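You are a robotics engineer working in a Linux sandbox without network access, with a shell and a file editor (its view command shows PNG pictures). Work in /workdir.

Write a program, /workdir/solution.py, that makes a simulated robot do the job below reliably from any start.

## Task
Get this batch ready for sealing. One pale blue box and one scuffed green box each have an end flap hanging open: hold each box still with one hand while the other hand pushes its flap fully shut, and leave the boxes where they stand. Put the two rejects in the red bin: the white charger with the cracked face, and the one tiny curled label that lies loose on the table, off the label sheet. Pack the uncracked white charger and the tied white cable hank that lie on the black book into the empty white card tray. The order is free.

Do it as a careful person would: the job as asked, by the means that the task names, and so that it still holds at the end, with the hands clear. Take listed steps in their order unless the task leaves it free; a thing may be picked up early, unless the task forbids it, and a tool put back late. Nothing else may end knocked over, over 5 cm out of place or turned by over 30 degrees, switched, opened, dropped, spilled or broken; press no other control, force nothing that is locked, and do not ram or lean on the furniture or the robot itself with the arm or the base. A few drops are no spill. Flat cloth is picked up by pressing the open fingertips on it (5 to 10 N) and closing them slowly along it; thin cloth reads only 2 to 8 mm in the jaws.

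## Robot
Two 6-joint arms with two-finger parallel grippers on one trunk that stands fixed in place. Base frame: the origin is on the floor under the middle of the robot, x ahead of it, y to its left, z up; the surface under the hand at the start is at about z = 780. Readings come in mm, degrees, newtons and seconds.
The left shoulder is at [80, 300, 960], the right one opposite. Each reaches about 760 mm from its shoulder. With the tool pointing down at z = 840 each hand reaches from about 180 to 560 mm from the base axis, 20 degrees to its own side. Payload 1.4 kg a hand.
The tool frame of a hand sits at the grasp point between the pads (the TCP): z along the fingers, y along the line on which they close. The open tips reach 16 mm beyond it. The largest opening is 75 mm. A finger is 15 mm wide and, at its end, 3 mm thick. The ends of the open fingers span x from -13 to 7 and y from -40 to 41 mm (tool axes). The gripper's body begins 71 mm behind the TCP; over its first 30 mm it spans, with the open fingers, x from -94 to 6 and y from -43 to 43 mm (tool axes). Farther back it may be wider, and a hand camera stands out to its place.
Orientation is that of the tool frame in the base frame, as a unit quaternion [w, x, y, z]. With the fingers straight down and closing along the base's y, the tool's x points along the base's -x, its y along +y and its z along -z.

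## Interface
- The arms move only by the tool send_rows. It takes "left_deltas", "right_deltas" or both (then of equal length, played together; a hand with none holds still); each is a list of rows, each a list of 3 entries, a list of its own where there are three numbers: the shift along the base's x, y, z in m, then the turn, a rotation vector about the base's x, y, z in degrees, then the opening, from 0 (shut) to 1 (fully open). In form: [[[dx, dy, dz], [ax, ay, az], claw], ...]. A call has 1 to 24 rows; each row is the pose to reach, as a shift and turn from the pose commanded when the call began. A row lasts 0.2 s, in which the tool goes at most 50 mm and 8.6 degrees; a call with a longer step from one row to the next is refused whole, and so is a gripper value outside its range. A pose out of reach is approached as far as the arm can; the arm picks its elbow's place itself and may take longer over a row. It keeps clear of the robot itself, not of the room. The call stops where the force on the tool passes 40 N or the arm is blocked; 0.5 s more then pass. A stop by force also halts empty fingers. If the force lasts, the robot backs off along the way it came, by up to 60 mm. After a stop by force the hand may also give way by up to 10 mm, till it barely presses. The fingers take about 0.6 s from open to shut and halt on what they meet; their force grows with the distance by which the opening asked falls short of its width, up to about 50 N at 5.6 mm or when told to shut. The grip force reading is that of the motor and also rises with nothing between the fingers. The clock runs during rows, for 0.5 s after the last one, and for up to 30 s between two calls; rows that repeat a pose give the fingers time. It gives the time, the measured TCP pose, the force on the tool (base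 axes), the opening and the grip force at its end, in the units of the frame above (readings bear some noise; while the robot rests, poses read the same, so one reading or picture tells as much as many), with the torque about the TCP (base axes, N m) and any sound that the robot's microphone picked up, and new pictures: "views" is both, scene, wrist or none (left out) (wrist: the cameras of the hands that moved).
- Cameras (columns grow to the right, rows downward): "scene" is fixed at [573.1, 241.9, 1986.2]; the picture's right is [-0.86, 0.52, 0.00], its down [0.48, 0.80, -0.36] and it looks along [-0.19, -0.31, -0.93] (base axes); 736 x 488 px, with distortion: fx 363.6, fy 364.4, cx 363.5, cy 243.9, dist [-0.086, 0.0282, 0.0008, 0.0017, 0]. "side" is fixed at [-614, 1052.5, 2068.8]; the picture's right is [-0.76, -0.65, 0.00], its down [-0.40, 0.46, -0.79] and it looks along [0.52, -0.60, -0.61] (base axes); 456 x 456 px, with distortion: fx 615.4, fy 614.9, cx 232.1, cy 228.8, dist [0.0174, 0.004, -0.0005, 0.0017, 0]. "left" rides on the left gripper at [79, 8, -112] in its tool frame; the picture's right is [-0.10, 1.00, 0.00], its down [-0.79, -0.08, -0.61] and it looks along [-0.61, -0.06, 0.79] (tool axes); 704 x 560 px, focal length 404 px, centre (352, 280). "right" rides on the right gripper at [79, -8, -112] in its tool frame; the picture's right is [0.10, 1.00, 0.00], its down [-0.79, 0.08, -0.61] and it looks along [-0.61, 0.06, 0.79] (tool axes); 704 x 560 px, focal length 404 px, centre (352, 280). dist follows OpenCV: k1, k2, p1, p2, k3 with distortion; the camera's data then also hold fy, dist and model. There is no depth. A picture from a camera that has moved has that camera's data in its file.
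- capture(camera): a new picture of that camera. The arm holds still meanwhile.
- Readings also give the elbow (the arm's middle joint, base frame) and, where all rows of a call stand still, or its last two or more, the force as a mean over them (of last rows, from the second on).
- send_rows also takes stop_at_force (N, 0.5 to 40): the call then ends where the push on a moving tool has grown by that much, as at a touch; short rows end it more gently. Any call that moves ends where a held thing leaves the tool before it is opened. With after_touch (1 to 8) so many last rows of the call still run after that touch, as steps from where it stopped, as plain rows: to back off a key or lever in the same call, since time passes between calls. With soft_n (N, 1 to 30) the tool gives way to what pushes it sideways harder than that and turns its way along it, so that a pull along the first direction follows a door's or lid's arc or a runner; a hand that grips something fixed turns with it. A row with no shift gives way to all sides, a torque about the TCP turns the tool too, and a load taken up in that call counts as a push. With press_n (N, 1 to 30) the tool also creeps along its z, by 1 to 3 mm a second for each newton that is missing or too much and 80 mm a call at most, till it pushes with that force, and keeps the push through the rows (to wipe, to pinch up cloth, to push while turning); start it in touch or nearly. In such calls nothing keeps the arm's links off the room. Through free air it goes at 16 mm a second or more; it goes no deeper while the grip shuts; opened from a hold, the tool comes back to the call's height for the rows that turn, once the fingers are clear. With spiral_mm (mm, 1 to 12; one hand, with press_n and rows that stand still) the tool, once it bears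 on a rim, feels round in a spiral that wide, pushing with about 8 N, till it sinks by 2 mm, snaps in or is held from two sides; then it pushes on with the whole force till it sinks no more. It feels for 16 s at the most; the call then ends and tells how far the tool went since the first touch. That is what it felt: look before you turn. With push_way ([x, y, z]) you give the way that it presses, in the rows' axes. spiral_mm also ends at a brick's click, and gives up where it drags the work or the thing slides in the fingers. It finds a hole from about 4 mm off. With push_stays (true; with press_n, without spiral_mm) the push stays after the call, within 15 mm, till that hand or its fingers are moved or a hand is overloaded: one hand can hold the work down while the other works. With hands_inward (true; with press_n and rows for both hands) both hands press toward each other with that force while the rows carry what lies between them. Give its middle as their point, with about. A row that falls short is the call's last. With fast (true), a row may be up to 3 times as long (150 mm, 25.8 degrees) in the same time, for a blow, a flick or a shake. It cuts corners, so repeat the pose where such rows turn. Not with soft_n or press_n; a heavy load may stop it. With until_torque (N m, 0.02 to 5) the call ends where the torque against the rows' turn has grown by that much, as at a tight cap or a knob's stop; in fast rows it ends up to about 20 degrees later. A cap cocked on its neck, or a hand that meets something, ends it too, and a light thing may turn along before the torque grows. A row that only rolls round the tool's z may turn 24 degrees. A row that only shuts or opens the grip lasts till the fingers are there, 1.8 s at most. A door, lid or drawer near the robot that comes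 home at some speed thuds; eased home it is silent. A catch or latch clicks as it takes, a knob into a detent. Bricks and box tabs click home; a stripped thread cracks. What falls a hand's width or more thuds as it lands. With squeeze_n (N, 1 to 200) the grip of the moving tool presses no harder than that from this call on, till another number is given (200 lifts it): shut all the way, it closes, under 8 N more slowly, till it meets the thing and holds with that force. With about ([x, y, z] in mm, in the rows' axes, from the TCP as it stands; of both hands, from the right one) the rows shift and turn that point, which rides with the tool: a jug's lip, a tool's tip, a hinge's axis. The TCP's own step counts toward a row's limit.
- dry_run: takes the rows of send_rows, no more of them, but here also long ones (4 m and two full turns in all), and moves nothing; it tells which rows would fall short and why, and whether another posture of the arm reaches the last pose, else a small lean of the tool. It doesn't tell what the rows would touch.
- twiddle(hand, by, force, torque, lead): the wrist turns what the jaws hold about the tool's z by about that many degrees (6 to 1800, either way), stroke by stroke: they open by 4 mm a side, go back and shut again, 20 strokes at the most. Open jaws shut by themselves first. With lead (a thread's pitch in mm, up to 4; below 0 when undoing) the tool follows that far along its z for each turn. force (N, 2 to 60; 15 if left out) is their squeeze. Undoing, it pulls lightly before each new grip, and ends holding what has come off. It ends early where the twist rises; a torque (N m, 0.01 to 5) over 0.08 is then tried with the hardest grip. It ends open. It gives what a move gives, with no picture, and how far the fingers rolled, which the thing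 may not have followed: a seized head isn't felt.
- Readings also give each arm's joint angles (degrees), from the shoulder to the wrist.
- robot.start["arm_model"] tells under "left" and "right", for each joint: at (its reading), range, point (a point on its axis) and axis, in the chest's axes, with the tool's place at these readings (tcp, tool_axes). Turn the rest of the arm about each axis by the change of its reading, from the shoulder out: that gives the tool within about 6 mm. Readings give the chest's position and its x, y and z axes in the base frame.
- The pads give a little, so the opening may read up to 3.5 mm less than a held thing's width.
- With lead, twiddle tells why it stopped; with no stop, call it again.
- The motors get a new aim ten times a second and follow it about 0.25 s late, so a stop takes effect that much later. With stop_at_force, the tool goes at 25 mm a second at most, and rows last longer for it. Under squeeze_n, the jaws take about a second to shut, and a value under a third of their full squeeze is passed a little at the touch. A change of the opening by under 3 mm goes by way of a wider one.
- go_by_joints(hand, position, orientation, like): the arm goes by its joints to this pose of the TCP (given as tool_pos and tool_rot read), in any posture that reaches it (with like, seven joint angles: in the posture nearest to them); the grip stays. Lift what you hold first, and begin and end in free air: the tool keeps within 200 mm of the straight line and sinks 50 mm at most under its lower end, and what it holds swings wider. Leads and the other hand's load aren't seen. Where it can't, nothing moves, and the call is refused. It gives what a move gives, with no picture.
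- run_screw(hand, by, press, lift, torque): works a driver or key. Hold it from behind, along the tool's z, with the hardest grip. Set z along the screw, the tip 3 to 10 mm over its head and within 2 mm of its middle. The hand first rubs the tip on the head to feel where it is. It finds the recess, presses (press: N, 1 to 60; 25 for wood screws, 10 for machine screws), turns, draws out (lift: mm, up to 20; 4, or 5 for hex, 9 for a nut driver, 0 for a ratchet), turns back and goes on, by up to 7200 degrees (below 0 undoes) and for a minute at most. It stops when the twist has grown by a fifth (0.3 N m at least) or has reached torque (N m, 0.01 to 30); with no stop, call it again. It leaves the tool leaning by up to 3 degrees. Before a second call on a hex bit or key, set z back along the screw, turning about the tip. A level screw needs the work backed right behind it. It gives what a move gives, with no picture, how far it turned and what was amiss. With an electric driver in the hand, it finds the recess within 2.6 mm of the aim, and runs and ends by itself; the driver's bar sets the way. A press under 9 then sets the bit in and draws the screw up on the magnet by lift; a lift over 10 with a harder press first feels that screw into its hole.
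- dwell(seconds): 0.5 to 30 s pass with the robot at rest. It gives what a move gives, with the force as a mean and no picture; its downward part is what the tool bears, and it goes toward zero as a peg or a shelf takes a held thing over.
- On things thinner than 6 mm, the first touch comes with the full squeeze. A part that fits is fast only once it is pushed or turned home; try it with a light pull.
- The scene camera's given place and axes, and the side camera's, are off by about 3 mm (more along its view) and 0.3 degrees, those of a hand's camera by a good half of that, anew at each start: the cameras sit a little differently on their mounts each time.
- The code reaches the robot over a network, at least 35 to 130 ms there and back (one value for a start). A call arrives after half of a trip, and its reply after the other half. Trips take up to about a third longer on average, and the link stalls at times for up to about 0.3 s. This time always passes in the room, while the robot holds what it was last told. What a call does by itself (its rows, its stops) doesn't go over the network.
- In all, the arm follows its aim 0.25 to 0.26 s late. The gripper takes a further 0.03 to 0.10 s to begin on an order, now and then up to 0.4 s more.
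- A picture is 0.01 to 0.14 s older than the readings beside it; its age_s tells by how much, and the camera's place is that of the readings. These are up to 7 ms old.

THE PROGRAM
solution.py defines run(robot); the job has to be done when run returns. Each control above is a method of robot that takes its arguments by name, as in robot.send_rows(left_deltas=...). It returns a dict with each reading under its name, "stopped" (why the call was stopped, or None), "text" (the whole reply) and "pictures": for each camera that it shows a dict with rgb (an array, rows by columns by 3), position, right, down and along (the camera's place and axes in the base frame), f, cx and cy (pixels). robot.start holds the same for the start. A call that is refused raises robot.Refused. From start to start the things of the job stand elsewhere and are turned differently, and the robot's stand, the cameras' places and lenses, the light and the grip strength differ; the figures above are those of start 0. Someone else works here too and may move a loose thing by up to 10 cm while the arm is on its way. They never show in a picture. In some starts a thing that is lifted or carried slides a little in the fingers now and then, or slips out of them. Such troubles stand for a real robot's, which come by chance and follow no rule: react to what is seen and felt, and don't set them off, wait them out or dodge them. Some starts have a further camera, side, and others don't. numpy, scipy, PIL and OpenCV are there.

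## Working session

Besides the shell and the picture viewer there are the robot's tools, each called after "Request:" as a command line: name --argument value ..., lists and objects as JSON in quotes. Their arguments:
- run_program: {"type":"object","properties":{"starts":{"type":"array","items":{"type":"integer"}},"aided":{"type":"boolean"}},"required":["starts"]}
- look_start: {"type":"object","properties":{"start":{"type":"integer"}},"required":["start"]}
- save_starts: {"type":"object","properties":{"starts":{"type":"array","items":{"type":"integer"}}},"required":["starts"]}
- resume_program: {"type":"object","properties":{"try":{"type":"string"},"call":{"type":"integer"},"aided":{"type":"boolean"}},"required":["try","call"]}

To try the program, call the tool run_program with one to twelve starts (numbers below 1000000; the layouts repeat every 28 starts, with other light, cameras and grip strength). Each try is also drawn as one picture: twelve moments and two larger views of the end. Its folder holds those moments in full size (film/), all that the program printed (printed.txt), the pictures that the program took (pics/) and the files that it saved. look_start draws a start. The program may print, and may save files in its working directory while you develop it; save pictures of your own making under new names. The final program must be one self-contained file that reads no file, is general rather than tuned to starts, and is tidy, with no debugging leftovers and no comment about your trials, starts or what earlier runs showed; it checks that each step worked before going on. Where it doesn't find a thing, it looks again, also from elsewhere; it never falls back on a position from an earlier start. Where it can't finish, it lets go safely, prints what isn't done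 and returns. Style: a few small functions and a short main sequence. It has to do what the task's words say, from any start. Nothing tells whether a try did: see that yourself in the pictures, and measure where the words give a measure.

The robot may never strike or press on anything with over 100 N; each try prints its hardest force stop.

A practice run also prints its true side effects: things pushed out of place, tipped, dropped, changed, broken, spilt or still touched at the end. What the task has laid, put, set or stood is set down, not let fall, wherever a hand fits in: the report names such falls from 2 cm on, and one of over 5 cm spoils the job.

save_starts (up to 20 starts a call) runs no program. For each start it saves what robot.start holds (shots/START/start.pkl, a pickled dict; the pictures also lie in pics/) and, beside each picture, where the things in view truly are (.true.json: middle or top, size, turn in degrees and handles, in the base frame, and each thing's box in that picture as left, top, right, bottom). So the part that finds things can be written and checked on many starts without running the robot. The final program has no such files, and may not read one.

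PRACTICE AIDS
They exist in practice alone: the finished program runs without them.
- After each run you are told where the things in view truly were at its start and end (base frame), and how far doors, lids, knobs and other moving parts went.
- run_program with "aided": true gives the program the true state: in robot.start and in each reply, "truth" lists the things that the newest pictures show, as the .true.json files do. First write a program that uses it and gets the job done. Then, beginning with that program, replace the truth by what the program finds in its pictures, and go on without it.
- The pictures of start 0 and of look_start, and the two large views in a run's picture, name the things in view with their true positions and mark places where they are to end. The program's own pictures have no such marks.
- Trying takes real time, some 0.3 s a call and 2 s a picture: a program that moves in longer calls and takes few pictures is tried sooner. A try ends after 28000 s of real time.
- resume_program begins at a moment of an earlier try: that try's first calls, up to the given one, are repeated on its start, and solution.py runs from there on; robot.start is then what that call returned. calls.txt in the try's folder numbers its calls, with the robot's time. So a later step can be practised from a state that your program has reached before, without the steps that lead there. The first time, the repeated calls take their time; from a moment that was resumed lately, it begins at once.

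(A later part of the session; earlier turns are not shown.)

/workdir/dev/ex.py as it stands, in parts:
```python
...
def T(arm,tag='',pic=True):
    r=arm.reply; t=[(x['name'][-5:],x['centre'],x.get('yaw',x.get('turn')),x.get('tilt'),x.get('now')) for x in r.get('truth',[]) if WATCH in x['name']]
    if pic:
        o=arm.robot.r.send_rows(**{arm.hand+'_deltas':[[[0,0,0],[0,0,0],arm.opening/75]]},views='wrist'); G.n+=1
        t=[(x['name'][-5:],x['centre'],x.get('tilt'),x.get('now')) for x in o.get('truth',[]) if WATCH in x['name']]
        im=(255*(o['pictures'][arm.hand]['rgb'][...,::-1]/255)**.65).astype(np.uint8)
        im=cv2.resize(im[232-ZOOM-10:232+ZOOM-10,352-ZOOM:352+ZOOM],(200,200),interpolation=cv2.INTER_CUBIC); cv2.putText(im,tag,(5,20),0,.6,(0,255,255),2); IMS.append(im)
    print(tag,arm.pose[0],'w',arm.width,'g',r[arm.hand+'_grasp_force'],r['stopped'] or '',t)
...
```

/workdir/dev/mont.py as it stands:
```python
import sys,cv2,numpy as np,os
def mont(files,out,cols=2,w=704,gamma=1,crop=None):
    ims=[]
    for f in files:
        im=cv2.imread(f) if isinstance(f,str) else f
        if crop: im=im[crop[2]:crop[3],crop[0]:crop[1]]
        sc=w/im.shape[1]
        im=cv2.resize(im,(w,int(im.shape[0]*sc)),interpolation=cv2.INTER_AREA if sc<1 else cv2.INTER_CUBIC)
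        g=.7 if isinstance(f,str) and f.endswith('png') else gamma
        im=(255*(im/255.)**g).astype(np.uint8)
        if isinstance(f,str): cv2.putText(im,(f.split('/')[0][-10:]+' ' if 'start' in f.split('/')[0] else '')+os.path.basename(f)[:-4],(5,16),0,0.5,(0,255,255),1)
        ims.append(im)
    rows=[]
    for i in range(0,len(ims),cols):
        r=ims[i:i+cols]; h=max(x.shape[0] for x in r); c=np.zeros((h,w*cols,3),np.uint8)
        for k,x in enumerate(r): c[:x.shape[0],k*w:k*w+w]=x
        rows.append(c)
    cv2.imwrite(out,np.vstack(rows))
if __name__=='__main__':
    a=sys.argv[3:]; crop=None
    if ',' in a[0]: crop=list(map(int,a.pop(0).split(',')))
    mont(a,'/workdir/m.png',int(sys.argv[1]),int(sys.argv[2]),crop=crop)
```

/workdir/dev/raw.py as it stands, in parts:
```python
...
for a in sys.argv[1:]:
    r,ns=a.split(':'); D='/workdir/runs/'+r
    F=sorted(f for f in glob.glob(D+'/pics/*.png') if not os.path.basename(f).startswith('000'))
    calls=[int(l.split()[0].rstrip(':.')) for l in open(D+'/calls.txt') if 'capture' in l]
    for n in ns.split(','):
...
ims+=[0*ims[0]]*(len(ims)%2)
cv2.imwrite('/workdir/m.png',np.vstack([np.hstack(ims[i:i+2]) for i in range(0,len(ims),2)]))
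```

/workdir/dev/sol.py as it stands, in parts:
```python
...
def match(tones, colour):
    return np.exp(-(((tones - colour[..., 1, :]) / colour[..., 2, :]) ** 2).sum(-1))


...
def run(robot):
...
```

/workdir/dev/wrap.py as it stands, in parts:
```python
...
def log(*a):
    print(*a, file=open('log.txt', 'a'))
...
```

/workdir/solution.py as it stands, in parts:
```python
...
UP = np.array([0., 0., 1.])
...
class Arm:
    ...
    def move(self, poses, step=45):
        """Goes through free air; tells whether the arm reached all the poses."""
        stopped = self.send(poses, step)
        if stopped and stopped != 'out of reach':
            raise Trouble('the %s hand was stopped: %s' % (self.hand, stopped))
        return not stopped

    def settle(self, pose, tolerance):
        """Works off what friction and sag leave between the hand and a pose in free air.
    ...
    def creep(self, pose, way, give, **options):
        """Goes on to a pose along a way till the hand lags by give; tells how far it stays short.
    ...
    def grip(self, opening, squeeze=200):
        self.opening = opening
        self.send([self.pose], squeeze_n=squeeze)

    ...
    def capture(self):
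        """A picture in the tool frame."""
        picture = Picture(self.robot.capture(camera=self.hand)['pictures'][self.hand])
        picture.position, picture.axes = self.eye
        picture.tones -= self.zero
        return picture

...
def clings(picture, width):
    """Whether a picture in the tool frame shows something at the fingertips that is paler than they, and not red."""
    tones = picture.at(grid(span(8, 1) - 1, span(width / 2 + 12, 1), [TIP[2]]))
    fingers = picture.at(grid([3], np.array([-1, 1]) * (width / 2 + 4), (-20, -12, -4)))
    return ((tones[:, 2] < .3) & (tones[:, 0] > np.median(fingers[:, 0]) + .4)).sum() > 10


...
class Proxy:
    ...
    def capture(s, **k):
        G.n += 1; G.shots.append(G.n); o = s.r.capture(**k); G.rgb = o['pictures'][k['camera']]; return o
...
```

Request:
run_program --starts '[154,165,166,141,146,147,153,144]'

```text
start 154: the program ran to its end; ended at 580 s after 286 calls; force stops 0; side effects: none; picture: runs/057_start154/film.png
truly, at the start (base frame, mm): unsealed speaker box middle [570.0, -110.0, 811.0], turned -90.0 degrees; flap of the unsealed speaker box middle [479.0, -110.0, 801.0], turned to 51.4 degrees (shut 0.0, open 70.0); scuffed charger box middle [420.0, 60.0, 799.0], turned 0.0 degrees; flap of the scuffed charger box middle [420.0, -28.0, 802.0], turned to 47.6 degrees (shut 0.0, open 70.0); cracked wall charger middle [526.0, -216.0, 793.0], turned -162.0 degrees; reject bin top [483.0, -430.0, 784.0], turned 161.0 degrees; curled stray label middle [480.0, -250.0, 780.0], turned -90.0 degrees; wall charger middle [514.0, 407.0, 806.0], turned -127.0 degrees; card tray inside top [600.0, 33.0, 782.0], turned -121.0 degrees; tied cable hank middle [587.0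, 324.0, 801.0], turned 116.0 degrees; rear flap of the scuffed charger box middle [420.0, 134.0, 796.0], turned to 0.0 degrees (shut 0.0, open 70.0); tally book middle [550.0, 370.0, 786.0], turned 0.0 degrees; curled stray label end middle [474.0, -250.0, 784.0], turned to -64.0 degrees (shut 0.0, open 90.0); reject bin middle [483.0, -430.0, 842.0], turned 161.0 degrees; card tray middle [600.0, 33.0, 793.0], turned -121.0 degrees; flap of the sealed speaker box marked f middle [708.0, -331.0, 874.0], turned to -0.0 degrees (shut 0.0, open 70.0)
truly, at the end (base frame, mm): unsealed speaker box middle [575.0, -110.0, 811.0], turned -89.0 degrees; flap of the unsealed speaker box middle [510.0, -111.0, 812.0], turned to -0.0 degrees (shut 0.0, open 70.0); scuffed charger box middle [420.0, 61.0, 799.0], turned 0.0 degrees; flap of the scuffed charger box middle [420.0, -13.0, 796.0], turned to 0.0 degrees (shut 0.0, open 70.0); cracked wall charger middle [496.0, -390.0, 797.0], turned 161.0 degrees; reject bin top [483.0, -430.0, 784.0], turned 161.0 degrees; wall charger middle [579.0, 22.0, 797.0], turned -126.0 degrees; card tray inside top [599.0, 34.0, 782.0], turned -121.0 degrees; tied cable hank middle [626.0, 55.0, 791.0], turned 67.0 degrees; reject bin middle [483.0, -430.0, 842.0], turned 161.0 degrees
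truly, parts that move: flap of the unsealed speaker box turns from 0 (shut) to 70 (open) degrees: 51.4 at the start, -0 to 51.5 on the way, -0 at the end; flap of the scuffed charger box turns from 0 (shut) to 70 (open) degrees: 47.6 at the start, -0 to 47.9 on the way, 0 at the end; rear flap of the scuffed charger box turns from 0 (shut) to 70 (open) degrees: 0 at the start, 0 to 0 on the way, 0 at the end; curled stray label end turns from 0 (shut) to 90 (open) degrees: -64 at the start, -89.7 to 100.5 on the way, 76.4 at the end; flap of the sealed speaker box marked f turns from 0 (shut) to 70 (open) degrees: -0 at the start, -0 to -0 on the way, -0 at the end; flap of the sealed charger box marked c turns from 0 (shut) to 70 (open) degrees: 0 at the start, 0 to 0 on the way, 0 at the end; flap of the loosely sealed speaker box turns from 0 (shut) to 70 (open) degrees: -0 at the start, -0 to -0 on the way, -0 at the end; flap of the sealed speaker box marked d turns from 0 (shut) to 70 (open) degrees: 0 at the start, 0 to 0 on the way, 0 at the end

start 165: the program ran to its end; ended at 578 s after 298 calls; force stops 0; side effects: none; picture: runs/057_start165/film.png
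truly, at the start (base frame, mm): unsealed speaker box middle [570.0, -160.0, 811.0], turned -90.0 degrees; flap of the unsealed speaker box middle [479.0, -160.0, 801.0], turned to 51.4 degrees (shut 0.0, open 70.0); scuffed charger box middle [420.0, 10.0, 799.0], turned 0.0 degrees; flap of the scuffed charger box middle [420.0, -78.0, 802.0], turned to 47.6 degrees (shut 0.0, open 70.0); cracked wall charger middle [546.0, -324.0, 793.0], turned 117.0 degrees; reject bin top [389.0, -479.0, 784.0], turned -92.0 degrees; curled stray label middle [480.0, -300.0, 780.0], turned -90.0 degrees; wall charger middle [543.0, 375.0, 806.0], turned -18.0 degrees; card tray inside top [743.0, 132.0, 782.0], turned 74.0 degrees; tied cable hank middle [584.0, 268.0, 801.0], turned -93.0 degrees; curled stray label end middle [474.0, -300.0, 784.0], turned to -64.0 degrees (shut 0.0, open 90.0); tally book middle [550.0, 320.0, 786.0], turned 0.0 degrees; reject bin middle [389.0, -479.0, 842.0], turned -92.0 degrees; rear flap of the scuffed charger box middle [420.0, 84.0, 796.0], turned to 0.0 degrees (shut 0.0, open 70.0); flap of the sealed charger box marked b middle [698.0, -269.0, 799.0], turned to 0.0 degrees (shut 0.0, open 70.0); seal end of the sealed speaker box marked f middle [711.0, -382.0, 903.0], turned to 90.0 degrees (shut 0.0, open 90.0)
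truly, at the end (base frame, mm): unsealed speaker box middle [575.0, -161.0, 811.0], turned -90.0 degrees; flap of the unsealed speaker box middle [509.0, -162.0, 812.0], turned to -0.0 degrees (shut 0.0, open 70.0); scuffed charger box middle [421.0, 11.0, 799.0], turned 0.0 degrees; flap of the scuffed charger box middle [420.0, -63.0, 796.0], turned to 0.0 degrees (shut 0.0, open 70.0); cracked wall charger middle [421.0, -480.0, 797.0], turned 89.0 degrees; reject bin top [389.0, -479.0, 784.0], turned -92.0 degrees; wall charger middle [730.0, 107.0, 797.0], turned -94.0 degrees; card tray inside top [743.0, 130.0, 782.0], turned 74.0 degrees; tied cable hank middle [751.0, 149.0, 791.0], turned -96.0 degrees; reject bin middle [389.0, -479.0, 842.0], turned -92.0 degrees
truly, parts that move: flap of the unsealed speaker box turns from 0 (shut) to 70 (open) degrees: 51.4 at the start, -0 to 51.4 on the way, -0 at the end; flap of the scuffed charger box turns from 0 (shut) to 70 (open) degrees: 47.6 at the start, -0 to 48.3 on the way, 0 at the end; curled stray label end turns from 0 (shut) to 90 (open) degrees: -64 at the start, -90.2 to -64 on the way, -90 at the end; rear flap of the scuffed charger box turns from 0 (shut) to 70 (open) degrees: 0 at the start, 0 to 0 on the way, 0 at the end; flap of the sealed charger box marked b turns from 0 (shut) to 70 (open) degrees: 0 at the start, 0 to 0 on the way, 0 at the end; seal end of the sealed speaker box marked f turns from 0 (shut) to 90 (open) degrees: 90 at the start, 90 to 90 on the way, 90 at the end; flap of the loosely sealed speaker box turns from 0 (shut) to 70 (open) degrees: -0 at the start, -0 to -0 on the way, -0 at the end; flap of the sealed speaker box marked e turns from 0 (shut) to 70 (open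) degrees: 0 at the start, 0 to 0 on the way, 0 at the end

start 166: the program ran to its end; ended at 557 s after 256 calls; force stops 0; side effects: none; picture: runs/057_start166/film.png
truly, at the start (base frame, mm): unsealed speaker box middle [570.0, -110.0, 811.0], turned -90.0 degrees; flap of the unsealed speaker box middle [479.0, -110.0, 801.0], turned to 51.4 degrees (shut 0.0, open 70.0); scuffed charger box middle [420.0, 60.0, 799.0], turned 0.0 degrees; flap of the scuffed charger box middle [420.0, -28.0, 802.0], turned to 47.6 degrees (shut 0.0, open 70.0); cracked wall charger middle [571.0, -221.0, 793.0], turned 73.0 degrees; reject bin top [534.0, -473.0, 784.0], turned -15.0 degrees; curled stray label middle [480.0, -250.0, 780.0], turned -90.0 degrees; wall charger middle [533.0, 441.0, 806.0], turned 29.0 degrees; card tray inside top [588.0, 92.0, 782.0], turned -116.0 degrees; tied cable hank middle [602.0, 314.0, 801.0], turned -29.0 degrees; curled stray label end middle [474.0, -250.0, 784.0], turned to -64.0 degrees (shut 0.0, open 90.0); rear flap of the scuffed charger box middle [420.0, 134.0, 796.0], turned to 0.0 degrees (shut 0.0, open 70.0); tally book middle [550.0, 370.0, 786.0], turned 0.0 degrees; reject bin middle [534.0, -473.0, 842.0], turned -15.0 degrees; pocket speaker middle [576.0, -110.0, 805.0], turned -90.0 degrees; card tray middle [588.0, 92.0, 793.0], turned -116.0 degrees
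truly, at the end (base frame, mm): unsealed speaker box middle [576.0, -110.0, 811.0], turned -89.0 degrees; flap of the unsealed speaker box middle [510.0, -112.0, 812.0], turned to -0.0 degrees (shut 0.0, open 70.0); scuffed charger box middle [420.0, 60.0, 799.0], turned 0.0 degrees; flap of the scuffed charger box middle [420.0, -14.0, 796.0], turned to 0.0 degrees (shut 0.0, open 70.0); cracked wall charger middle [559.0, -479.0, 797.0], turned 155.0 degrees; reject bin top [534.0, -473.0, 784.0], turned -15.0 degrees; wall charger middle [586.0, 73.0, 797.0], turned 62.0 degrees; card tray inside top [589.0, 93.0, 782.0], turned -117.0 degrees; tied cable hank middle [602.0, 116.0, 791.0], turned -118.0 degrees
truly, parts that move: flap of the unsealed speaker box turns from 0 (shut) to 70 (open) degrees: 51.4 at the start, -0 to 51.5 on the way, -0 at the end; flap of the scuffed charger box turns from 0 (shut) to 70 (open) degrees: 47.6 at the start, -0 to 47.8 on the way, 0 at the end; curled stray label end turns from 0 (shut) to 90 (open) degrees: -64 at the start, -90.9 to -64 on the way, -88.3 at the end; rear flap of the scuffed charger box turns from 0 (shut) to 70 (open) degrees: 0 at the start, 0 to 0 on the way, 0 at the end; flap of the sealed speaker box marked f turns from 0 (shut) to 70 (open) degrees: -0 at the start, -0 to -0 on the way, -0 at the end; flap of the sealed charger box marked c turns from 0 (shut) to 70 (open) degrees: 0 at the start, 0 to 0 on the way, 0 at the end; flap of the loosely sealed speaker box turns from 0 (shut) to 70 (open) degrees: -0 at the start, -0 to -0 on the way, -0 at the end; end of the label in the first column of the first  turns from 0 (shut) to 90 (open) degrees: -0 at the start, -0 to -0 on the way, -0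 at the end

start 141: the program ran to its end; ended at 564 s after 267 calls; force stops 0; side effects: none; picture: runs/057_start141/film.png
truly, at the start (base frame, mm): unsealed speaker box middle [570.0, -160.0, 811.0], turned -90.0 degrees; flap of the unsealed speaker box middle [479.0, -160.0, 801.0], turned to 51.4 degrees (shut 0.0, open 70.0); scuffed charger box middle [420.0, 10.0, 799.0], turned 0.0 degrees; flap of the scuffed charger box middle [420.0, -78.0, 802.0], turned to 47.6 degrees (shut 0.0, open 70.0); cracked wall charger middle [597.0, -421.0, 793.0], turned -81.0 degrees; reject bin top [548.0, -615.0, 784.0], turned 123.0 degrees; curled stray label middle [480.0, -300.0, 780.0], turned -90.0 degrees; wall charger middle [533.0, 371.0, 806.0], turned -149.0 degrees; card tray inside top [570.0, 138.0, 782.0], turned 3.0 degrees; tied cable hank middle [590.0, 284.0, 801.0], turned -67.0 degrees; curled stray label end middle [474.0, -300.0, 784.0], turned to -64.0 degrees (shut 0.0, open 90.0); tally book middle [550.0, 320.0, 786.0], turned 0.0 degrees; rear flap of the scuffed charger box middle [420.0, 84.0, 796.0], turned to 0.0 degrees (shut 0.0, open 70.0); card tray middle [570.0, 138.0, 793.0], turned 3.0 degrees; flap of the sealed charger box marked c middle [702.0, -271.0, 832.0], turned to 0.0 degrees (shut 0.0, open 70.0); flap of the sealed charger box marked b middle [698.0, -269.0, 799.0], turned to 0.0 degrees (shut 0.0, open 70.0)
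truly, at the end (base frame, mm): unsealed speaker box middle [574.0, -160.0, 811.0], turned -90.0 degrees; flap of the unsealed speaker box middle [509.0, -161.0, 812.0], turned to -0.0 degrees (shut 0.0, open 70.0); scuffed charger box middle [420.0, 11.0, 799.0], turned 0.0 degrees; flap of the scuffed charger box middle [420.0, -63.0, 796.0], turned to 0.0 degrees (shut 0.0, open 70.0); cracked wall charger middle [535.0, -605.0, 797.0], turned -157.0 degrees; reject bin top [549.0, -615.0, 784.0], turned 123.0 degrees; wall charger middle [560.0, 154.0, 797.0], turned -87.0 degrees; card tray inside top [570.0, 137.0, 782.0], turned 3.0 degrees; tied cable hank middle [573.0, 103.0, 791.0], turned -90.0 degrees
truly, parts that move: flap of the unsealed speaker box turns from 0 (shut) to 70 (open) degrees: 51.4 at the start, -0 to 51.5 on the way, -0 at the end; flap of the scuffed charger box turns from 0 (shut) to 70 (open) degrees: 47.6 at the start, -0 to 47.9 on the way, 0 at the end; curled stray label end turns from 0 (shut) to 90 (open) degrees: -64 at the start, -89.7 to -64 on the way, -85.1 at the end; rear flap of the scuffed charger box turns from 0 (shut) to 70 (open) degrees: 0 at the start, 0 to 0 on the way, 0 at the end; flap of the sealed charger box marked c turns from 0 (shut) to 70 (open) degrees: 0 at the start, 0 to 0 on the way, 0 at the end; flap of the sealed charger box marked b turns from 0 (shut) to 70 (open) degrees: 0 at the start, 0 to 0 on the way, 0 at the end; flap of the sealed speaker box marked f turns from 0 (shut) to 70 (open) degrees: -0 at the start, -0 to -0 on the way, -0 at the end; flap of the loosely sealed speaker box turns from 0 (shut) to 70 (open) degrees: -0 at the start, -0 to -0 on the way, -0 at the end

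start 146: the program ran to its end; ended at 580 s after 276 calls; force stops 0; side effects: none; picture: runs/057_start146/film.png
truly, at the start (base frame, mm): unsealed speaker box middle [520.0, -210.0, 811.0], turned -90.0 degrees; flap of the unsealed speaker box middle [429.0, -210.0, 801.0], turned to 51.4 degrees (shut 0.0, open 70.0); scuffed charger box middle [370.0, -40.0, 799.0], turned 0.0 degrees; flap of the scuffed charger box middle [370.0, -128.0, 802.0], turned to 47.6 degrees (shut 0.0, open 70.0); cracked wall charger middle [566.0, -425.0, 793.0], turned 71.0 degrees; reject bin top [493.0, -651.0, 784.0], turned 144.0 degrees; curled stray label middle [430.0, -350.0, 780.0], turned -90.0 degrees; wall charger middle [506.0, 311.0, 806.0], turned -82.0 degrees; card tray inside top [540.0, -40.0, 782.0], turned -112.0 degrees; tied cable hank middle [508.0, 219.0, 801.0], turned -169.0 degrees; tally book middle [500.0, 270.0, 786.0], turned 0.0 degrees; pocket speaker middle [526.0, -210.0, 805.0], turned -90.0 degrees; flap of the sealed charger box marked c middle [652.0, -321.0, 832.0], turned to 0.0 degrees (shut 0.0, open 70.0); flap of the sealed charger box marked b middle [648.0, -319.0, 799.0], turned to 0.0 degrees (shut 0.0, open 70.0); rear flap of the scuffed charger box middle [370.0, 34.0, 796.0], turned to 0.0 degrees (shut 0.0, open 70.0); flap of the sealed speaker box marked f middle [658.0, -431.0, 874.0], turned to -0.0 degrees (shut 0.0, open 70.0)
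truly, at the end (base frame, mm): unsealed speaker box middle [521.0, -210.0, 811.0], turned -90.0 degrees; flap of the unsealed speaker box middle [456.0, -210.0, 812.0], turned to -0.0 degrees (shut 0.0, open 70.0); scuffed charger box middle [370.0, -40.0, 799.0], turned 0.0 degrees; flap of the scuffed charger box middle [370.0, -114.0, 796.0], turned to 0.0 degrees (shut 0.0, open 70.0); cracked wall charger middle [521.0, -659.0, 801.0], turned -19.0 degrees; reject bin top [493.0, -651.0, 784.0], turned 144.0 degrees; wall charger middle [543.0, -12.0, 797.0], turned -107.0 degrees; card tray inside top [529.0, -34.0, 782.0], turned -113.0 degrees; tied cable hank middle [517.0, -62.0, 791.0], turned -128.0 degrees; reject bin middle [493.0, -651.0, 842.0], turned 144.0 degrees
truly, parts that move: flap of the unsealed speaker box turns from 0 (shut) to 70 (open) degrees: 51.4 at the start, -0 to 51.5 on the way, -0 at the end; flap of the scuffed charger box turns from 0 (shut) to 70 (open) degrees: 47.6 at the start, -0 to 47.8 on the way, 0 at the end; flap of the sealed charger box marked c turns from 0 (shut) to 70 (open) degrees: 0 at the start, 0 to 0 on the way, 0 at the end; flap of the sealed charger box marked b turns from 0 (shut) to 70 (open) degrees: 0 at the start, 0 to 0 on the way, 0 at the end; rear flap of the scuffed charger box turns from 0 (shut) to 70 (open) degrees: 0 at the start, 0 to 0 on the way, 0 at the end; flap of the sealed speaker box marked f turns from 0 (shut) to 70 (open) degrees: -0 at the start, -0 to -0 on the way, -0 at the end; seal end of the sealed speaker box marked f turns from 0 (shut) to 90 (open) degrees: 90 at the start, 90 to 90 on the way, 90 at the end; end of the label in the first column of the first  turns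 from 0 (shut) to 90 (open) degrees: -0 at the start, -0 to -0 on the way, -0 at the end

start 147: the program ran to its end; ended at 869 s after 475 calls; force stops 0; side effects: none; picture: runs/057_start147/film.png
truly, at the start (base frame, mm): unsealed speaker box middle [520.0, -160.0, 811.0], turned -90.0 degrees; flap of the unsealed speaker box middle [429.0, -160.0, 801.0], turned to 51.4 degrees (shut 0.0, open 70.0); scuffed charger box middle [370.0, 10.0, 799.0], turned 0.0 degrees; flap of the scuffed charger box middle [370.0, -78.0, 802.0], turned to 47.6 degrees (shut 0.0, open 70.0); cracked wall charger middle [521.0, -322.0, 793.0], turned -5.0 degrees; reject bin top [452.0, -576.0, 784.0], turned 146.0 degrees; curled stray label middle [430.0, -300.0, 780.0], turned -90.0 degrees; wall charger middle [486.0, 349.0, 806.0], turned 170.0 degrees; card tray inside top [577.0, 113.0, 782.0], turned -94.0 degrees; tied cable hank middle [518.0, 254.0, 801.0], turned -89.0 degrees; tally book middle [500.0, 320.0, 786.0], turned 0.0 degrees; pocket speaker middle [526.0, -160.0, 805.0], turned -90.0 degrees; rear flap of the scuffed charger box middle [370.0, 84.0, 796.0], turned to 0.0 degrees (shut 0.0, open 70.0); flap of the sealed charger box marked c middle [652.0, -271.0, 832.0], turned to 0.0 degrees (shut 0.0, open 70.0); seal label middle [646.0, -269.0, 811.0], turned 97.0 degrees; seal label middle [648.0, -258.0, 820.0], turned -83.0 degrees
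truly, at the end (base frame, mm): unsealed speaker box middle [521.0, -160.0, 811.0], turned -90.0 degrees; flap of the unsealed speaker box middle [455.0, -160.0, 812.0], turned to -0.0 degrees (shut 0.0, open 70.0); scuffed charger box middle [370.0, 13.0, 799.0], turned 0.0 degrees; flap of the scuffed charger box middle [370.0, -61.0, 796.0], turned to 0.0 degrees (shut 0.0, open 70.0); cracked wall charger middle [431.0, -605.0, 797.0], turned -34.0 degrees; reject bin top [452.0, -576.0, 784.0], turned 146.0 degrees; wall charger middle [591.0, 141.0, 797.0], turned 89.0 degrees; card tray inside top [578.0, 114.0, 782.0], turned -94.0 degrees; tied cable hank middle [579.0, 84.0, 791.0], turned -94.0 degrees; reject bin middle [452.0, -576.0, 842.0], turned 146.0 degrees
truly, parts that move: flap of the unsealed speaker box turns from 0 (shut) to 70 (open) degrees: 51.4 at the start, -0 to 51.5 on the way, -0 at the end; flap of the scuffed charger box turns from 0 (shut) to 70 (open) degrees: 47.6 at the start, -0 to 47.8 on the way, 0 at the end; rear flap of the scuffed charger box turns from 0 (shut) to 70 (open) degrees: 0 at the start, 0 to 0 on the way, 0 at the end; flap of the sealed charger box marked c turns from 0 (shut) to 70 (open) degrees: 0 at the start, 0 to 0 on the way, 0 at the end; seal end of the sealed charger box marked b turns from 0 (shut) to 90 (open) degrees: 90.3 at the start, 90.3 to 90.3 on the way, 90.3 at the end; seal end of the sealed speaker box marked f turns from 0 (shut) to 90 (open) degrees: 90 at the start, 90 to 90 on the way, 90 at the end; end of the label in the first column of the first  turns from 0 (shut) to 90 (open) degrees: -0 at the start, -0 to -0 on the way, -0 at the end; end of the label in the second column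 of the first turns from 0 (shut) to 90 (open) degrees: -0 at the start, -0 to -0 on the way, -0 at the end

start 153: the program ran to its end; ended at 556 s after 260 calls; force stops 0; side effects: none; picture: runs/057_start153/film.png
truly, at the start (base frame, mm): unsealed speaker box middle [570.0, -160.0, 811.0], turned -90.0 degrees; flap of the unsealed speaker box middle [479.0, -160.0, 801.0], turned to 51.4 degrees (shut 0.0, open 70.0); scuffed charger box middle [420.0, 10.0, 799.0], turned 0.0 degrees; flap of the scuffed charger box middle [420.0, -78.0, 802.0], turned to 47.6 degrees (shut 0.0, open 70.0); cracked wall charger middle [587.0, -309.0, 793.0], turned 89.0 degrees; reject bin top [585.0, -484.0, 784.0], turned 5.0 degrees; curled stray label middle [480.0, -300.0, 780.0], turned -90.0 degrees; wall charger middle [537.0, 372.0, 806.0], turned 1.0 degrees; card tray inside top [716.0, 165.0, 782.0], turned 88.0 degrees; tied cable hank middle [554.0, 299.0, 801.0], turned -102.0 degrees; curled stray label end middle [474.0, -300.0, 784.0], turned to -64.0 degrees (shut 0.0, open 90.0); tally book middle [550.0, 320.0, 786.0], turned 0.0 degrees; rear flap of the scuffed charger box middle [420.0, 84.0, 796.0], turned to 0.0 degrees (shut 0.0, open 70.0); reject bin middle [585.0, -484.0, 842.0], turned 5.0 degrees; flap of the sealed charger box marked c middle [702.0, -271.0, 832.0], turned to 0.0 degrees (shut 0.0, open 70.0); flap of the sealed charger box marked b middle [698.0, -269.0, 799.0], turned to 0.0 degrees (shut 0.0, open 70.0)
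truly, at the end (base frame, mm): unsealed speaker box middle [572.0, -161.0, 811.0], turned -90.0 degrees; flap of the unsealed speaker box middle [506.0, -160.0, 812.0], turned to -0.0 degrees (shut 0.0, open 70.0); scuffed charger box middle [420.0, 10.0, 799.0], turned 0.0 degrees; flap of the scuffed charger box middle [420.0, -64.0, 796.0], turned to 0.0 degrees (shut 0.0, open 70.0); cracked wall charger middle [608.0, -437.0, 797.0], turned 5.0 degrees; reject bin top [585.0, -484.0, 784.0], turned 4.0 degrees; wall charger middle [715.0, 141.0, 797.0], turned -101.0 degrees; card tray inside top [716.0, 165.0, 782.0], turned 88.0 degrees; tied cable hank middle [713.0, 197.0, 791.0], turned -93.0 degrees
truly, parts that move: flap of the unsealed speaker box turns from 0 (shut) to 70 (open) degrees: 51.4 at the start, -0 to 51.5 on the way, -0 at the end; flap of the scuffed charger box turns from 0 (shut) to 70 (open) degrees: 47.6 at the start, -0 to 47.9 on the way, 0 at the end; curled stray label end turns from 0 (shut) to 90 (open) degrees: -64 at the start, -90.2 to -15 on the way, -15 at the end; rear flap of the scuffed charger box turns from 0 (shut) to 70 (open) degrees: 0 at the start, 0 to 0 on the way, 0 at the end; flap of the sealed charger box marked c turns from 0 (shut) to 70 (open) degrees: 0 at the start, 0 to 0 on the way, 0 at the end; flap of the sealed charger box marked b turns from 0 (shut) to 70 (open) degrees: 0 at the start, 0 to 0 on the way, 0 at the end; seal end of the sealed speaker box marked f turns from 0 (shut) to 90 (open) degrees: 90 at the start, 90 to 90 on the way, 90 at the end; flap of the sealed speaker box marked f turns from 0 (shut) to 70 (open) degrees: -0 at the start, -0 to -0 on the way, -0 at the end

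start 144: the program ran to its end; ended at 555 s after 256 calls; force stops 0; side effects: none; picture: runs/057_start144/film.png
truly, at the start (base frame, mm): unsealed speaker box middle [570.0, -210.0, 811.0], turned -90.0 degrees; flap of the unsealed speaker box middle [479.0, -210.0, 801.0], turned to 51.4 degrees (shut 0.0, open 70.0); scuffed charger box middle [420.0, -40.0, 799.0], turned 0.0 degrees; flap of the scuffed charger box middle [420.0, -128.0, 802.0], turned to 47.6 degrees (shut 0.0, open 70.0); cracked wall charger middle [532.0, -370.0, 793.0], turned -15.0 degrees; reject bin top [502.0, -577.0, 784.0], turned 144.0 degrees; curled stray label middle [480.0, -350.0, 780.0], turned -90.0 degrees; wall charger middle [596.0, 219.0, 806.0], turned -74.0 degrees; card tray inside top [578.0, 36.0, 782.0], turned -159.0 degrees; tied cable hank middle [515.0, 207.0, 801.0], turned -169.0 degrees; curled stray label end middle [474.0, -350.0, 784.0], turned to -64.0 degrees (shut 0.0, open 90.0); tally book middle [550.0, 270.0, 786.0], turned 0.0 degrees; pocket speaker middle [576.0, -210.0, 805.0], turned -90.0 degrees; rear flap of the scuffed charger box middle [420.0, 34.0, 796.0], turned to 0.0 degrees (shut 0.0, open 70.0); reject bin middle [502.0, -577.0, 842.0], turned 144.0 degrees; flap of the sealed charger box marked b middle [698.0, -319.0, 799.0], turned to 0.0 degrees (shut 0.0, open 70.0)
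truly, at the end (base frame, mm): unsealed speaker box middle [576.0, -211.0, 811.0], turned -89.0 degrees; flap of the unsealed speaker box middle [510.0, -212.0, 812.0], turned to -0.0 degrees (shut 0.0, open 70.0); scuffed charger box middle [420.0, -40.0, 799.0], turned 0.0 degrees; flap of the scuffed charger box middle [420.0, -114.0, 796.0], turned to 0.0 degrees (shut 0.0, open 70.0); cracked wall charger middle [530.0, -579.0, 797.0], turned -26.0 degrees; reject bin top [502.0, -577.0, 784.0], turned 144.0 degrees; curled stray label middle [476.0, -654.0, 784.0], turned -131.0 degrees; wall charger middle [562.0, 53.0, 797.0], turned -69.0 degrees; card tray inside top [580.0, 34.0, 782.0], turned -158.0 degrees; tied cable hank middle [594.0, 4.0, 791.0], turned -69.0 degrees; reject bin middle [502.0, -577.0, 842.0], turned 144.0 degrees
truly, parts that move: flap of the unsealed speaker box turns from 0 (shut) to 70 (open) degrees: 51.4 at the start, -0 to 51.5 on the way, -0 at the end; flap of the scuffed charger box turns from 0 (shut) to 70 (open) degrees: 47.6 at the start, -0 to 47.9 on the way, 0 at the end; curled stray label end turns from 0 (shut) to 90 (open) degrees: -64 at the start, -89.6 to -64 on the way, -89.4 at the end; rear flap of the scuffed charger box turns from 0 (shut) to 70 (open) degrees: 0 at the start, 0 to 0 on the way, 0 at the end; flap of the sealed charger box marked b turns from 0 (shut) to 70 (open) degrees: 0 at the start, 0 to 0 on the way, 0 at the end; seal end of the sealed speaker box marked f turns from 0 (shut) to 90 (open) degrees: 90 at the start, 90 to 90 on the way, 90 at the end; end of the label in the first column of the first  turns from 0 (shut) to 90 (open) degrees: -0 at the start, -0 to -0 on the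 way, -0 at the end; end of the label in the first column of the second turns from 0 (shut) to 90 (open) degrees: 0 at the start, 0 to 0 on the way, 0 at the end
```

```bash
cd /workdir/dev; cp -r ../src ../src_v8; python3 sm.py 057; python3 lg.py 057
```

```text
== 057_start141 END calls 267 clock 563.6 cpu 160
   lower 0 -0 -1 0 -1 0 1 3
== 057_start144 END calls 256 clock 555.3 cpu 161
   lower -2 -1 1 0 1 2 0 0
== 057_start146 END calls 276 clock 580.2 cpu 180
  @179 > search left tray @180
   lower -0 -2 1 2 -1 9 1 3
== 057_start147 END calls 475 clock 869.4 cpu 188
  @68 !! set_down right bin the label clings to a finger
  @144 > put_back right @144
  @250 > put_back right @250
  @429 !! pick_up right cracked charger bin the cracked charger is no longer where it was
   lower -1 1 -6 1 -2 -1 1 0 1 1 1 1 3 0 2 2 1 0
== 057_start153 END calls 260 clock 556.4 cpu 161
   lower 0 1 0 2 -0 4 -1 1
== 057_start154 END calls 286 clock 579.8 cpu 162
  @65 !! set_down right bin the label clings to a finger
   lower 0 1 1 1 2 -0 3 1 3
== 057_start165 END calls 298 clock 578.0 cpu 155
  @128 !! pick_up left charger tray the charger is no longer where it was
   lower 0 1 -3 0 2 5 1 3
== 057_start166 END calls 256 clock 556.9 cpu 171
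   lower 1 -2 2 0 1 -0 -2 2
057 141  head -90 tilt -0 lean 0 ex-0.4 ez+0.5 | shut dx-0.4 dz-0.0  left 0.20 T
057 144  head 90 tilt -0 lean 0 ex-0.7 ez-2.1 | shut dx-0.4 dz-2.1  left 0.21 T
057 146  head -91 tilt -0 lean 0 ex-0.1 ez-0.4 | shut dx+0.1 dz-1.2  left 0.22 FT
057 147  head 90 tilt -0 lean 0 ex+0.8 ez-0.3 | shut dx-0.7 dz-1.6  left 0.26 ccccccccccTTT
057 153  head 91 tilt -0 lean 0 ex+0.6 ez+0.3 | shut dx-1.7 dz-0.2  left 0.27 T
057 154  head 108 tilt -0 lean 0 ex-0.4 ez+0.1 | shut dx-1.2 dz-2.4  left 0.25 cT
057 165  head 89 tilt -0 lean 0 ex-0.5 ez+0.3 | shut dx-0.8 dz-2.7  left 0.26 T
057 166  head 80 tilt -0 lean 0 ex+0.5 ez+0.6 | shut dx-1.7 dz-2.8  left 0.27 T
```

```bash
cd /workdir; awk '/> set_down right bin/{f=1} f{print}' runs/057_start147/log.txt | grep -v "plan_route\|^  best\|in_place\|^  look" | cut -c1-130 | head -48; grep -nE "^>|^!!|=clings|=lies|plan_set" runs/057_start147/log.txt | cut -c1-120 | head -90
```

```text
> set_down right bin @49
  plan_set_down right bin [ 443.6 -592.1  805.7] head 56 tilt -10 lean 0 w 32 cost 7 slack 9 2.3s
    50 163.4 r 13 [ 450.1 -579.9  972.2] err [ 2.1  3.6 10. ] 1.4 F [-4.6  2.1 -1.8] w 0.0  
    51 164.2 r 1 [ 450.1 -579.9  972.2] err [2.3 0.7 2.6] 0.6 F [ 3.7 -0.4  3.9] w 0.0  
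    53 166.3 r 2 [ 452.2 -585.8  946.1] err [-2.  -1.1 -1.1] 0.2 F [-3.7  0.8  0.1] w 0.0  
    55 168.2 r 1 [ 452.6 -588.4  933.9] err [ 0.3 -1.2 -0.7] 0.4 F [-6.   2.7 -1.8] w 0.0 G 
    56 170.4 r 1 [ 451.7 -594.2  901.5] err [0.9 1.4 0.8] 0.5 F [-3.4  1.6  0. ] w 0.0 G 
    57 172.7 r 1 [ 444.4 -592.6  869.7] err [ 1.2 -2.3  1.4] 0.4 F [-4.7  2.5 -0.1] w 0.0 G 
    58 173.5 r 1 [ 444.4 -592.6  869.7] err [-2.8  0.3 -4.4] 0.6 F [-9.4  4.5 -0.3] w 0.0 G 
    59 174.3 r 1 [ 444.4 -592.6  865.2] err [ 0.3 -1.6  0.4] 0.2 F [-3.4  2.7 -0.1] w 0.0 G 
    60 176.3 r 1 [ 444.4 -592.6  837.7] err [ 0.8 -0.1  4.7] 0.3 F [0.6 0.2 1.6] w 0.0 G 
    61 177.4 r 1 [ 444.4 -592.6  837.7] err [ 0.6 -0.3  0.5] 0.2 F [0.9 0.3 1.2] w 0.0 G 
    62 179.6 r 1 [ 444.4 -592.6  805.7] err [ 1.2 -0.2  0.6] 0.2 F [ 0.3 -0.1  1.3] w 0.0 G 
  =lower 0.6148056387363567
    63 180.6 r 1 [ 445.6 -592.7  806.3] err [-0.9  0.1 -1.7] 0.2 F [-2.1  1.9  0.7] w 31.9 G 
    64 181.8 r 1 [ 444.7 -592.6  793.6] err [ 0.2 -0.3  5.9] 0.1 F [-0.5  0.8  3.9] w 31.9  
    65 183.9 r 1 [ 444.7 -592.6  849.6] err [ -5.2   2.7 -21.7] 1.9 F [-2.5  0.6 -0.9] w 31.9  
    66 184.9 r 1 [ 444.7 -592.6  849.6] err [-0.5  0.2  0.6] 0.2 F [-1.7  0.9 -2.6] w 31.9  
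  =clings True
    68 187.9 r 1 [ 444.2 -592.4  850.2] err [ 1.8 -0.7  4.6] 0.5 F [ 1.9 -0.4 -0.6] w 0.0 G 
!! set_down right bin the label clings to a finger
    69 188.9 r 1 [ 444.4 -592.6  869.7] err [ 0.1  0.4 -2.5] 0.4 F [-2.5  1.8 -2.2] w 0.0  
    70 190.5 r 1 [ 451.7 -594.2  901.5] err [-0.2 -0.8 -0.2] 0.2 F [ 7.2 -4.3 -0.1] w 0.0  
    71 192.1 r 1 [ 452.6 -588.4  933.9] err [ 0.6 -1.6 -1.6] 0.4 F [ 0.7 -0.8 -1.6] w 0.0  
    72 193.2 r 1 [ 452.4 -585.9  946.1] err [ 0.6 -0.9  3.3] 0.5 F [ 5.8 -3.2  2.2] w 0.0  
    73 194.4 r 1 [ 450.8 -580.4  972.2] err [-0.3 -0.3 -0. ] 0.2 F [-2.  -0.4 -1.4] w 0.0  
> set_down right bin @73
  plan_set_down right bin [ 444.4 -592.6  805.7] head 56 tilt -10 lean 0 w 32 cost 6 slack 9 2.6s
    74 198.1 r 2 [ 450.1 -580.   972.4] err [ 0.4 -0.5 -0.1] 0.3 F [ 3.5 -2.4 -0.3] w 0.0  
    76 200.2 r 2 [ 452.  -585.8  946.3] err [-0.1  3.6 10.7] 1.6 F [-0.4  0.7  0.6] w 0.0  
    77 201.1 r 1 [ 452.  -585.8  946.3] err [ 0.8  2.  -1.9] 0.5 F [-10.5   4.8  -3.9] w 0.0  
    79 202.9 r 1 [ 452.  -588.1  934. ] err [ 0.6 -0.9  2.8] 0.6 F [-5.   2.6 -0.4] w 0.0 G 
    80 203.8 r 1 [ 452.  -588.1  934. ] err [-0.4 -0.4 -2.6] 0.6 F [-2.5  2.2 -0.7] w 0.0 G 
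    81 205.8 r 1 [ 451.2 -594.   901.6] err [0.7 0.3 1.9] 0.4 F [ 3.1 -0.4 -0.2] w 0.0 G 
    82 206.6 r 1 [ 451.2 -594.   901.6] err [-0.6  0.6 -1.4] 0.2 F [-6.3  3.2 -2. ] w 0.0 G 
    83 208.7 r 1 [ 444.4 -592.6  869.7] err [ 0.8 -0.7  1.1] 0.2 F [-1.5  1.6  0.4] w 0.0 G 
    84 210.9 r 1 [ 444.4 -592.6  837.7] err [ 1.7 -2.   1.7] 0.3 F [0.6 0.1 1.9] w 0.0 G 
    85 211.7 r 1 [ 444.4 -592.6  837.7] err [-1.5  0.6 -2.6] 0.9 F [-4.9  2.  -0.1] w 0.0 G 
    86 213.7 r 1 [ 444.4 -592.6  805.7] err [ 1.6 -0.8  3.3] 0.6 F [-1.2  0.   1.7] w 0.0 G 
    87 214.7 r 1 [ 444.4 -592.6  805.7] err [-2.5  1.1 -3.4] 0.5 F [ 3.9 -0.3  0.7] w 0.0 G 
    88 215.5 r 1 [ 444.4 -592.6  802.2] err [-1.9  0.5  0.4] 0.4 F [-6.5  2.6  0.5] w 0.0 G 
    89 216.4 r 1 [ 444.4 -592.6  802.6] err [ 1.2 -1.5 -2.1] 0.3 F [-7.7  4.8 -0.3] w 0.0 G 
    90 217.2 r 1 [ 444.4 -592.6  800.6] err [ 2.1 -0.8 -0.6] 0.6 F [ 4.5 -1.4  1.5] w 0.0 G 
  =lower -5.666480397941996
    91 218.2 r 1 [ 446.5 -593.3  800. ] err [-1.2  0.5  1.2] 0.5 F [-2.8  1.4  0.5] w 31.9 G 
    92 219.5 r 1 [ 445.3 -592.8  790.1] err [ 1.3 -1.7  9.5] 0.6 F [-3.2  1.6  2.8] w 31.9  
    93 221.5 r 1 [ 445.3 -592.8  846.1] err [ -4.2   2.4 -20.4] 1.8 F [ 6.5 -3.5 -2.6] w 31.9  
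    94 222.6 r 1 [ 445.3 -592.8  846.1] err [-0.8 -0.3  0.3] 0.3 F [-3.8  2.3 -1. ] w 31.9  
14:> survey left @5
43:> survey right @18
66:> search right label label bent over label face down @31
74:> pick_up right label bin @36
94:> set_down right bin @49
95:  plan_set_down right bin [ 443.6 -592.1  805.7] head 56 tilt -10 lean 0 w 32 cost 7 slack 9 2.3s
120:  =clings True
122:!! set_down right bin the label clings to a finger
128:> set_down right bin @73
129:  plan_set_down right bin [ 444.4 -592.6  805.7] head 56 tilt -10 lean 0 w 32 cost 6 slack 9 2.6s
158:  =clings True
160:!! set_down right bin the label clings to a finger
165:> set_down right bin @100
166:  plan_set_down right bin [ 444.4 -592.6  805.7] head 57 tilt -10 lean 0 w 32 cost 6 slack 9 2.2s
191:  =clings True
193:!! set_down right bin the label clings to a finger
198:> set_down right bin @123
199:  plan_set_down right bin [ 444.2 -592.4  805.7] head 56 tilt -10 lean 0 w 32 cost 6 slack 9 2.2s
222:  =clings True
224:!! set_down right bin the label clings to a finger
229:> put_back right @144
242:  =clings True
244:!! put_back right the label clings to a finger
245:> set_down right bin @157
246:  plan_set_down right bin [ 444.4 -592.6  805.7] head 57 tilt -10 lean 0 w 32 cost 7 slack 9 2.4s
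274:  =clings True
276:!! set_down right bin the label clings to a finger
281:> set_down right bin @183
282:  plan_set_down right bin [ 444.1 -592.3  805.7] head 56 tilt -10 lean 0 w 32 cost 6 slack 9 2.2s
304:  =clings True
306:!! set_down right bin the label clings to a finger
311:> set_down right bin @203
312:  plan_set_down right bin [ 444.5 -592.6  805.7] head 56 tilt -10 lean 0 w 32 cost 6 slack 9 2.3s
337:  =clings True
339:!! set_down right bin the label clings to a finger
346:> set_down right bin @228
347:  plan_set_down right bin [ 444.  -592.3  805.7] head 56 tilt -10 lean 0 w 32 cost 6 slack 9 2.2s
371:  =clings True
373:!! set_down right bin the label clings to a finger
378:> put_back right @250
390:  =clings True
392:!! put_back right the label clings to a finger
393:> pick_up left charger tray @262
413:> set_down left tray @276
414:  plan_set_down left tray [575.5 127.3 802.7] head -4 tilt 25 lean 0 w 53 cost -4 slack 37 4.0s
443:  =lies_there True
444:> pick_up left hank tray @297
464:> set_down left tray @311
465:  plan_set_down left tray [570.6  85.7 800.7] head 3 tilt 25 lean 0 w 25 cost 17 slack 22 10.2s
492:  =lies_there True
493:> shut_flap blue box @330
515:> hold_down right blue box @340
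531:> push_home left blue box @349
548:> shut_flap green box @364
553:!! plan_hold right green box the right hand has no way there
555:!! plan_push left green box the left hand has no way there
567:> hold_down left green box @371
583:> push_home right green box @380
602:> set_down right bin @397
603:  plan_set_down right bin [ 419.5 -630.5  805.7] head 57 tilt -10 lean 0 w 32 cost 8 slack 9 2.5s
631:  =clings False
637:  =lies_there True
638:> pick_up right cracked charger bin @423
649:!! pick_up right cracked charger bin the cracked charger is no longer where it was
652:> pick_up right cracked charger bin @432
679:> set_down right bin @451
680:  plan_set_down right bin [ 442.  -596.1  810.1] head 57 tilt -10 lean 0 w 53 cost 10 slack 9 2.6s
709:  =lies_there True
```

```bash
cd /workdir/dev; cat raw.py; cat > cl.py <<'EOF'
"""python3 cl.py run[:max] ... : the pictures of the cling checks"""
import sys
from ds import *
ims=[]
for a in sys.argv[1:]:
    r,_,mx=a.partition(':'); d='/workdir/runs/'+r
    L=open(d+'/log.txt').read().split('\n'); F=sorted(f for f in glob.glob(d+'/pics/*.png') if not os.path.basename(f).startswith('000'))
    calls=[int(l.split()[0].rstrip(':.')) for l in open(d+'/calls.txt') if 'capture' in l]; cl=[]
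    for l in L:
        m=re.match(r' +(\d+) ',l)
        if m: last=int(m[1])
        if l.startswith('  =clings'): cl.append((last+1,l.split()[1][0]))
    for n,t in cl[:int(mx or 99)]:
        im=cv2.imread(F[calls.index(n)])[232-70:232+50,352-75:352+75]; im=(255*(cv2.resize(im,(250,200),interpolation=cv2.INTER_CUBIC)/255)**.6).astype(np.uint8)
        cv2.putText(im,'%s:%d %s'%(r[9:],n,t),(3,15),0,.5,(0,255,255),1); ims.append(im)
ims+=[0*ims[0]]*(-len(ims)%5); cv2.imwrite('/workdir/m.png',np.vstack([np.hstack(ims[i:i+5]) for i in range(0,len(ims),5)]))
EOF
python3 cl.py 057_start147 057_start154 057_start153 057_start165
```

```text
"""python3 raw.py run:n,n  raw pictures by call number"""
import sys,cv2,numpy as np,glob,re,os
ims=[]
for a in sys.argv[1:]:
    r,ns=a.split(':'); D='/workdir/runs/'+r
    F=sorted(f for f in glob.glob(D+'/pics/*.png') if not os.path.basename(f).startswith('000'))
    calls=[int(l.split()[0].rstrip(':.')) for l in open(D+'/calls.txt') if 'capture' in l]
    for n in ns.split(','):
        im=cv2.imread(F[calls.index(int(n))]); im=(255*(im/255)**.75).astype(np.uint8)[:400,:704].copy()
        cv2.putText(im,r+':'+n,(3,15),0,.5,(0,255,255),1); ims.append(im)
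ims+=[0*ims[0]]*(len(ims)%2)
cv2.imwrite('/workdir/m.png',np.vstack([np.hstack(ims[i:i+2]) for i in range(0,len(ims),2)]))
```

View /workdir/m.png

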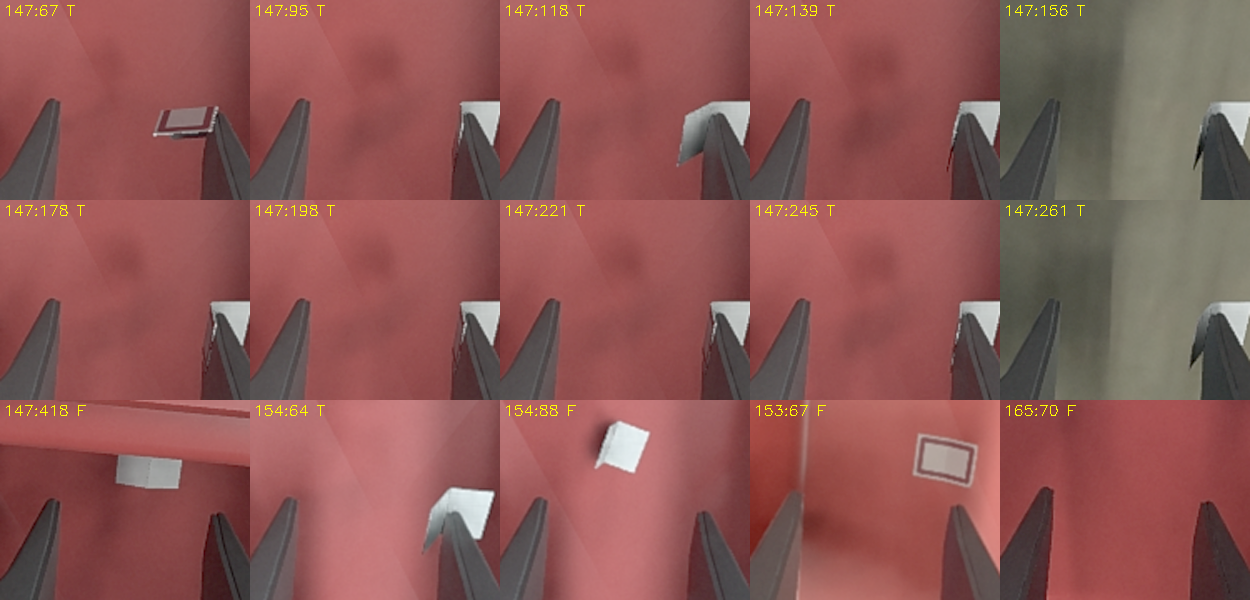

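```bash
cd /workdir/dev; cat > b.py <<'EOF'
def body(robot, left, right, world):
    arm = right; p, R = arm.pose; floor = np.r_[p[:2], 801.]
    T(arm, 'start')
    arm.grip(12); T(arm, 'w12')
    arm.creep((floor - 10 * UP, R), -UP, 12); T(arm, 'down')
    print(arm.reply['right_ft_force'])
    arm.grip(48); T(arm, 'open')
    arm.move([(floor + 45 * UP, R)], 8); arm.settle((floor + 45 * UP, R), 6); T(arm, 'up')
    print(clings(arm.capture(), arm.width))
EOF
python3 ex.py 057_start147 95 b.py; sed -i 's/ZOOM=60/ZOOM=90/' ../solution.py; sed -i 's/ZOOM=60/ZOOM=90/' ex.py
```

```text
(no output)
```

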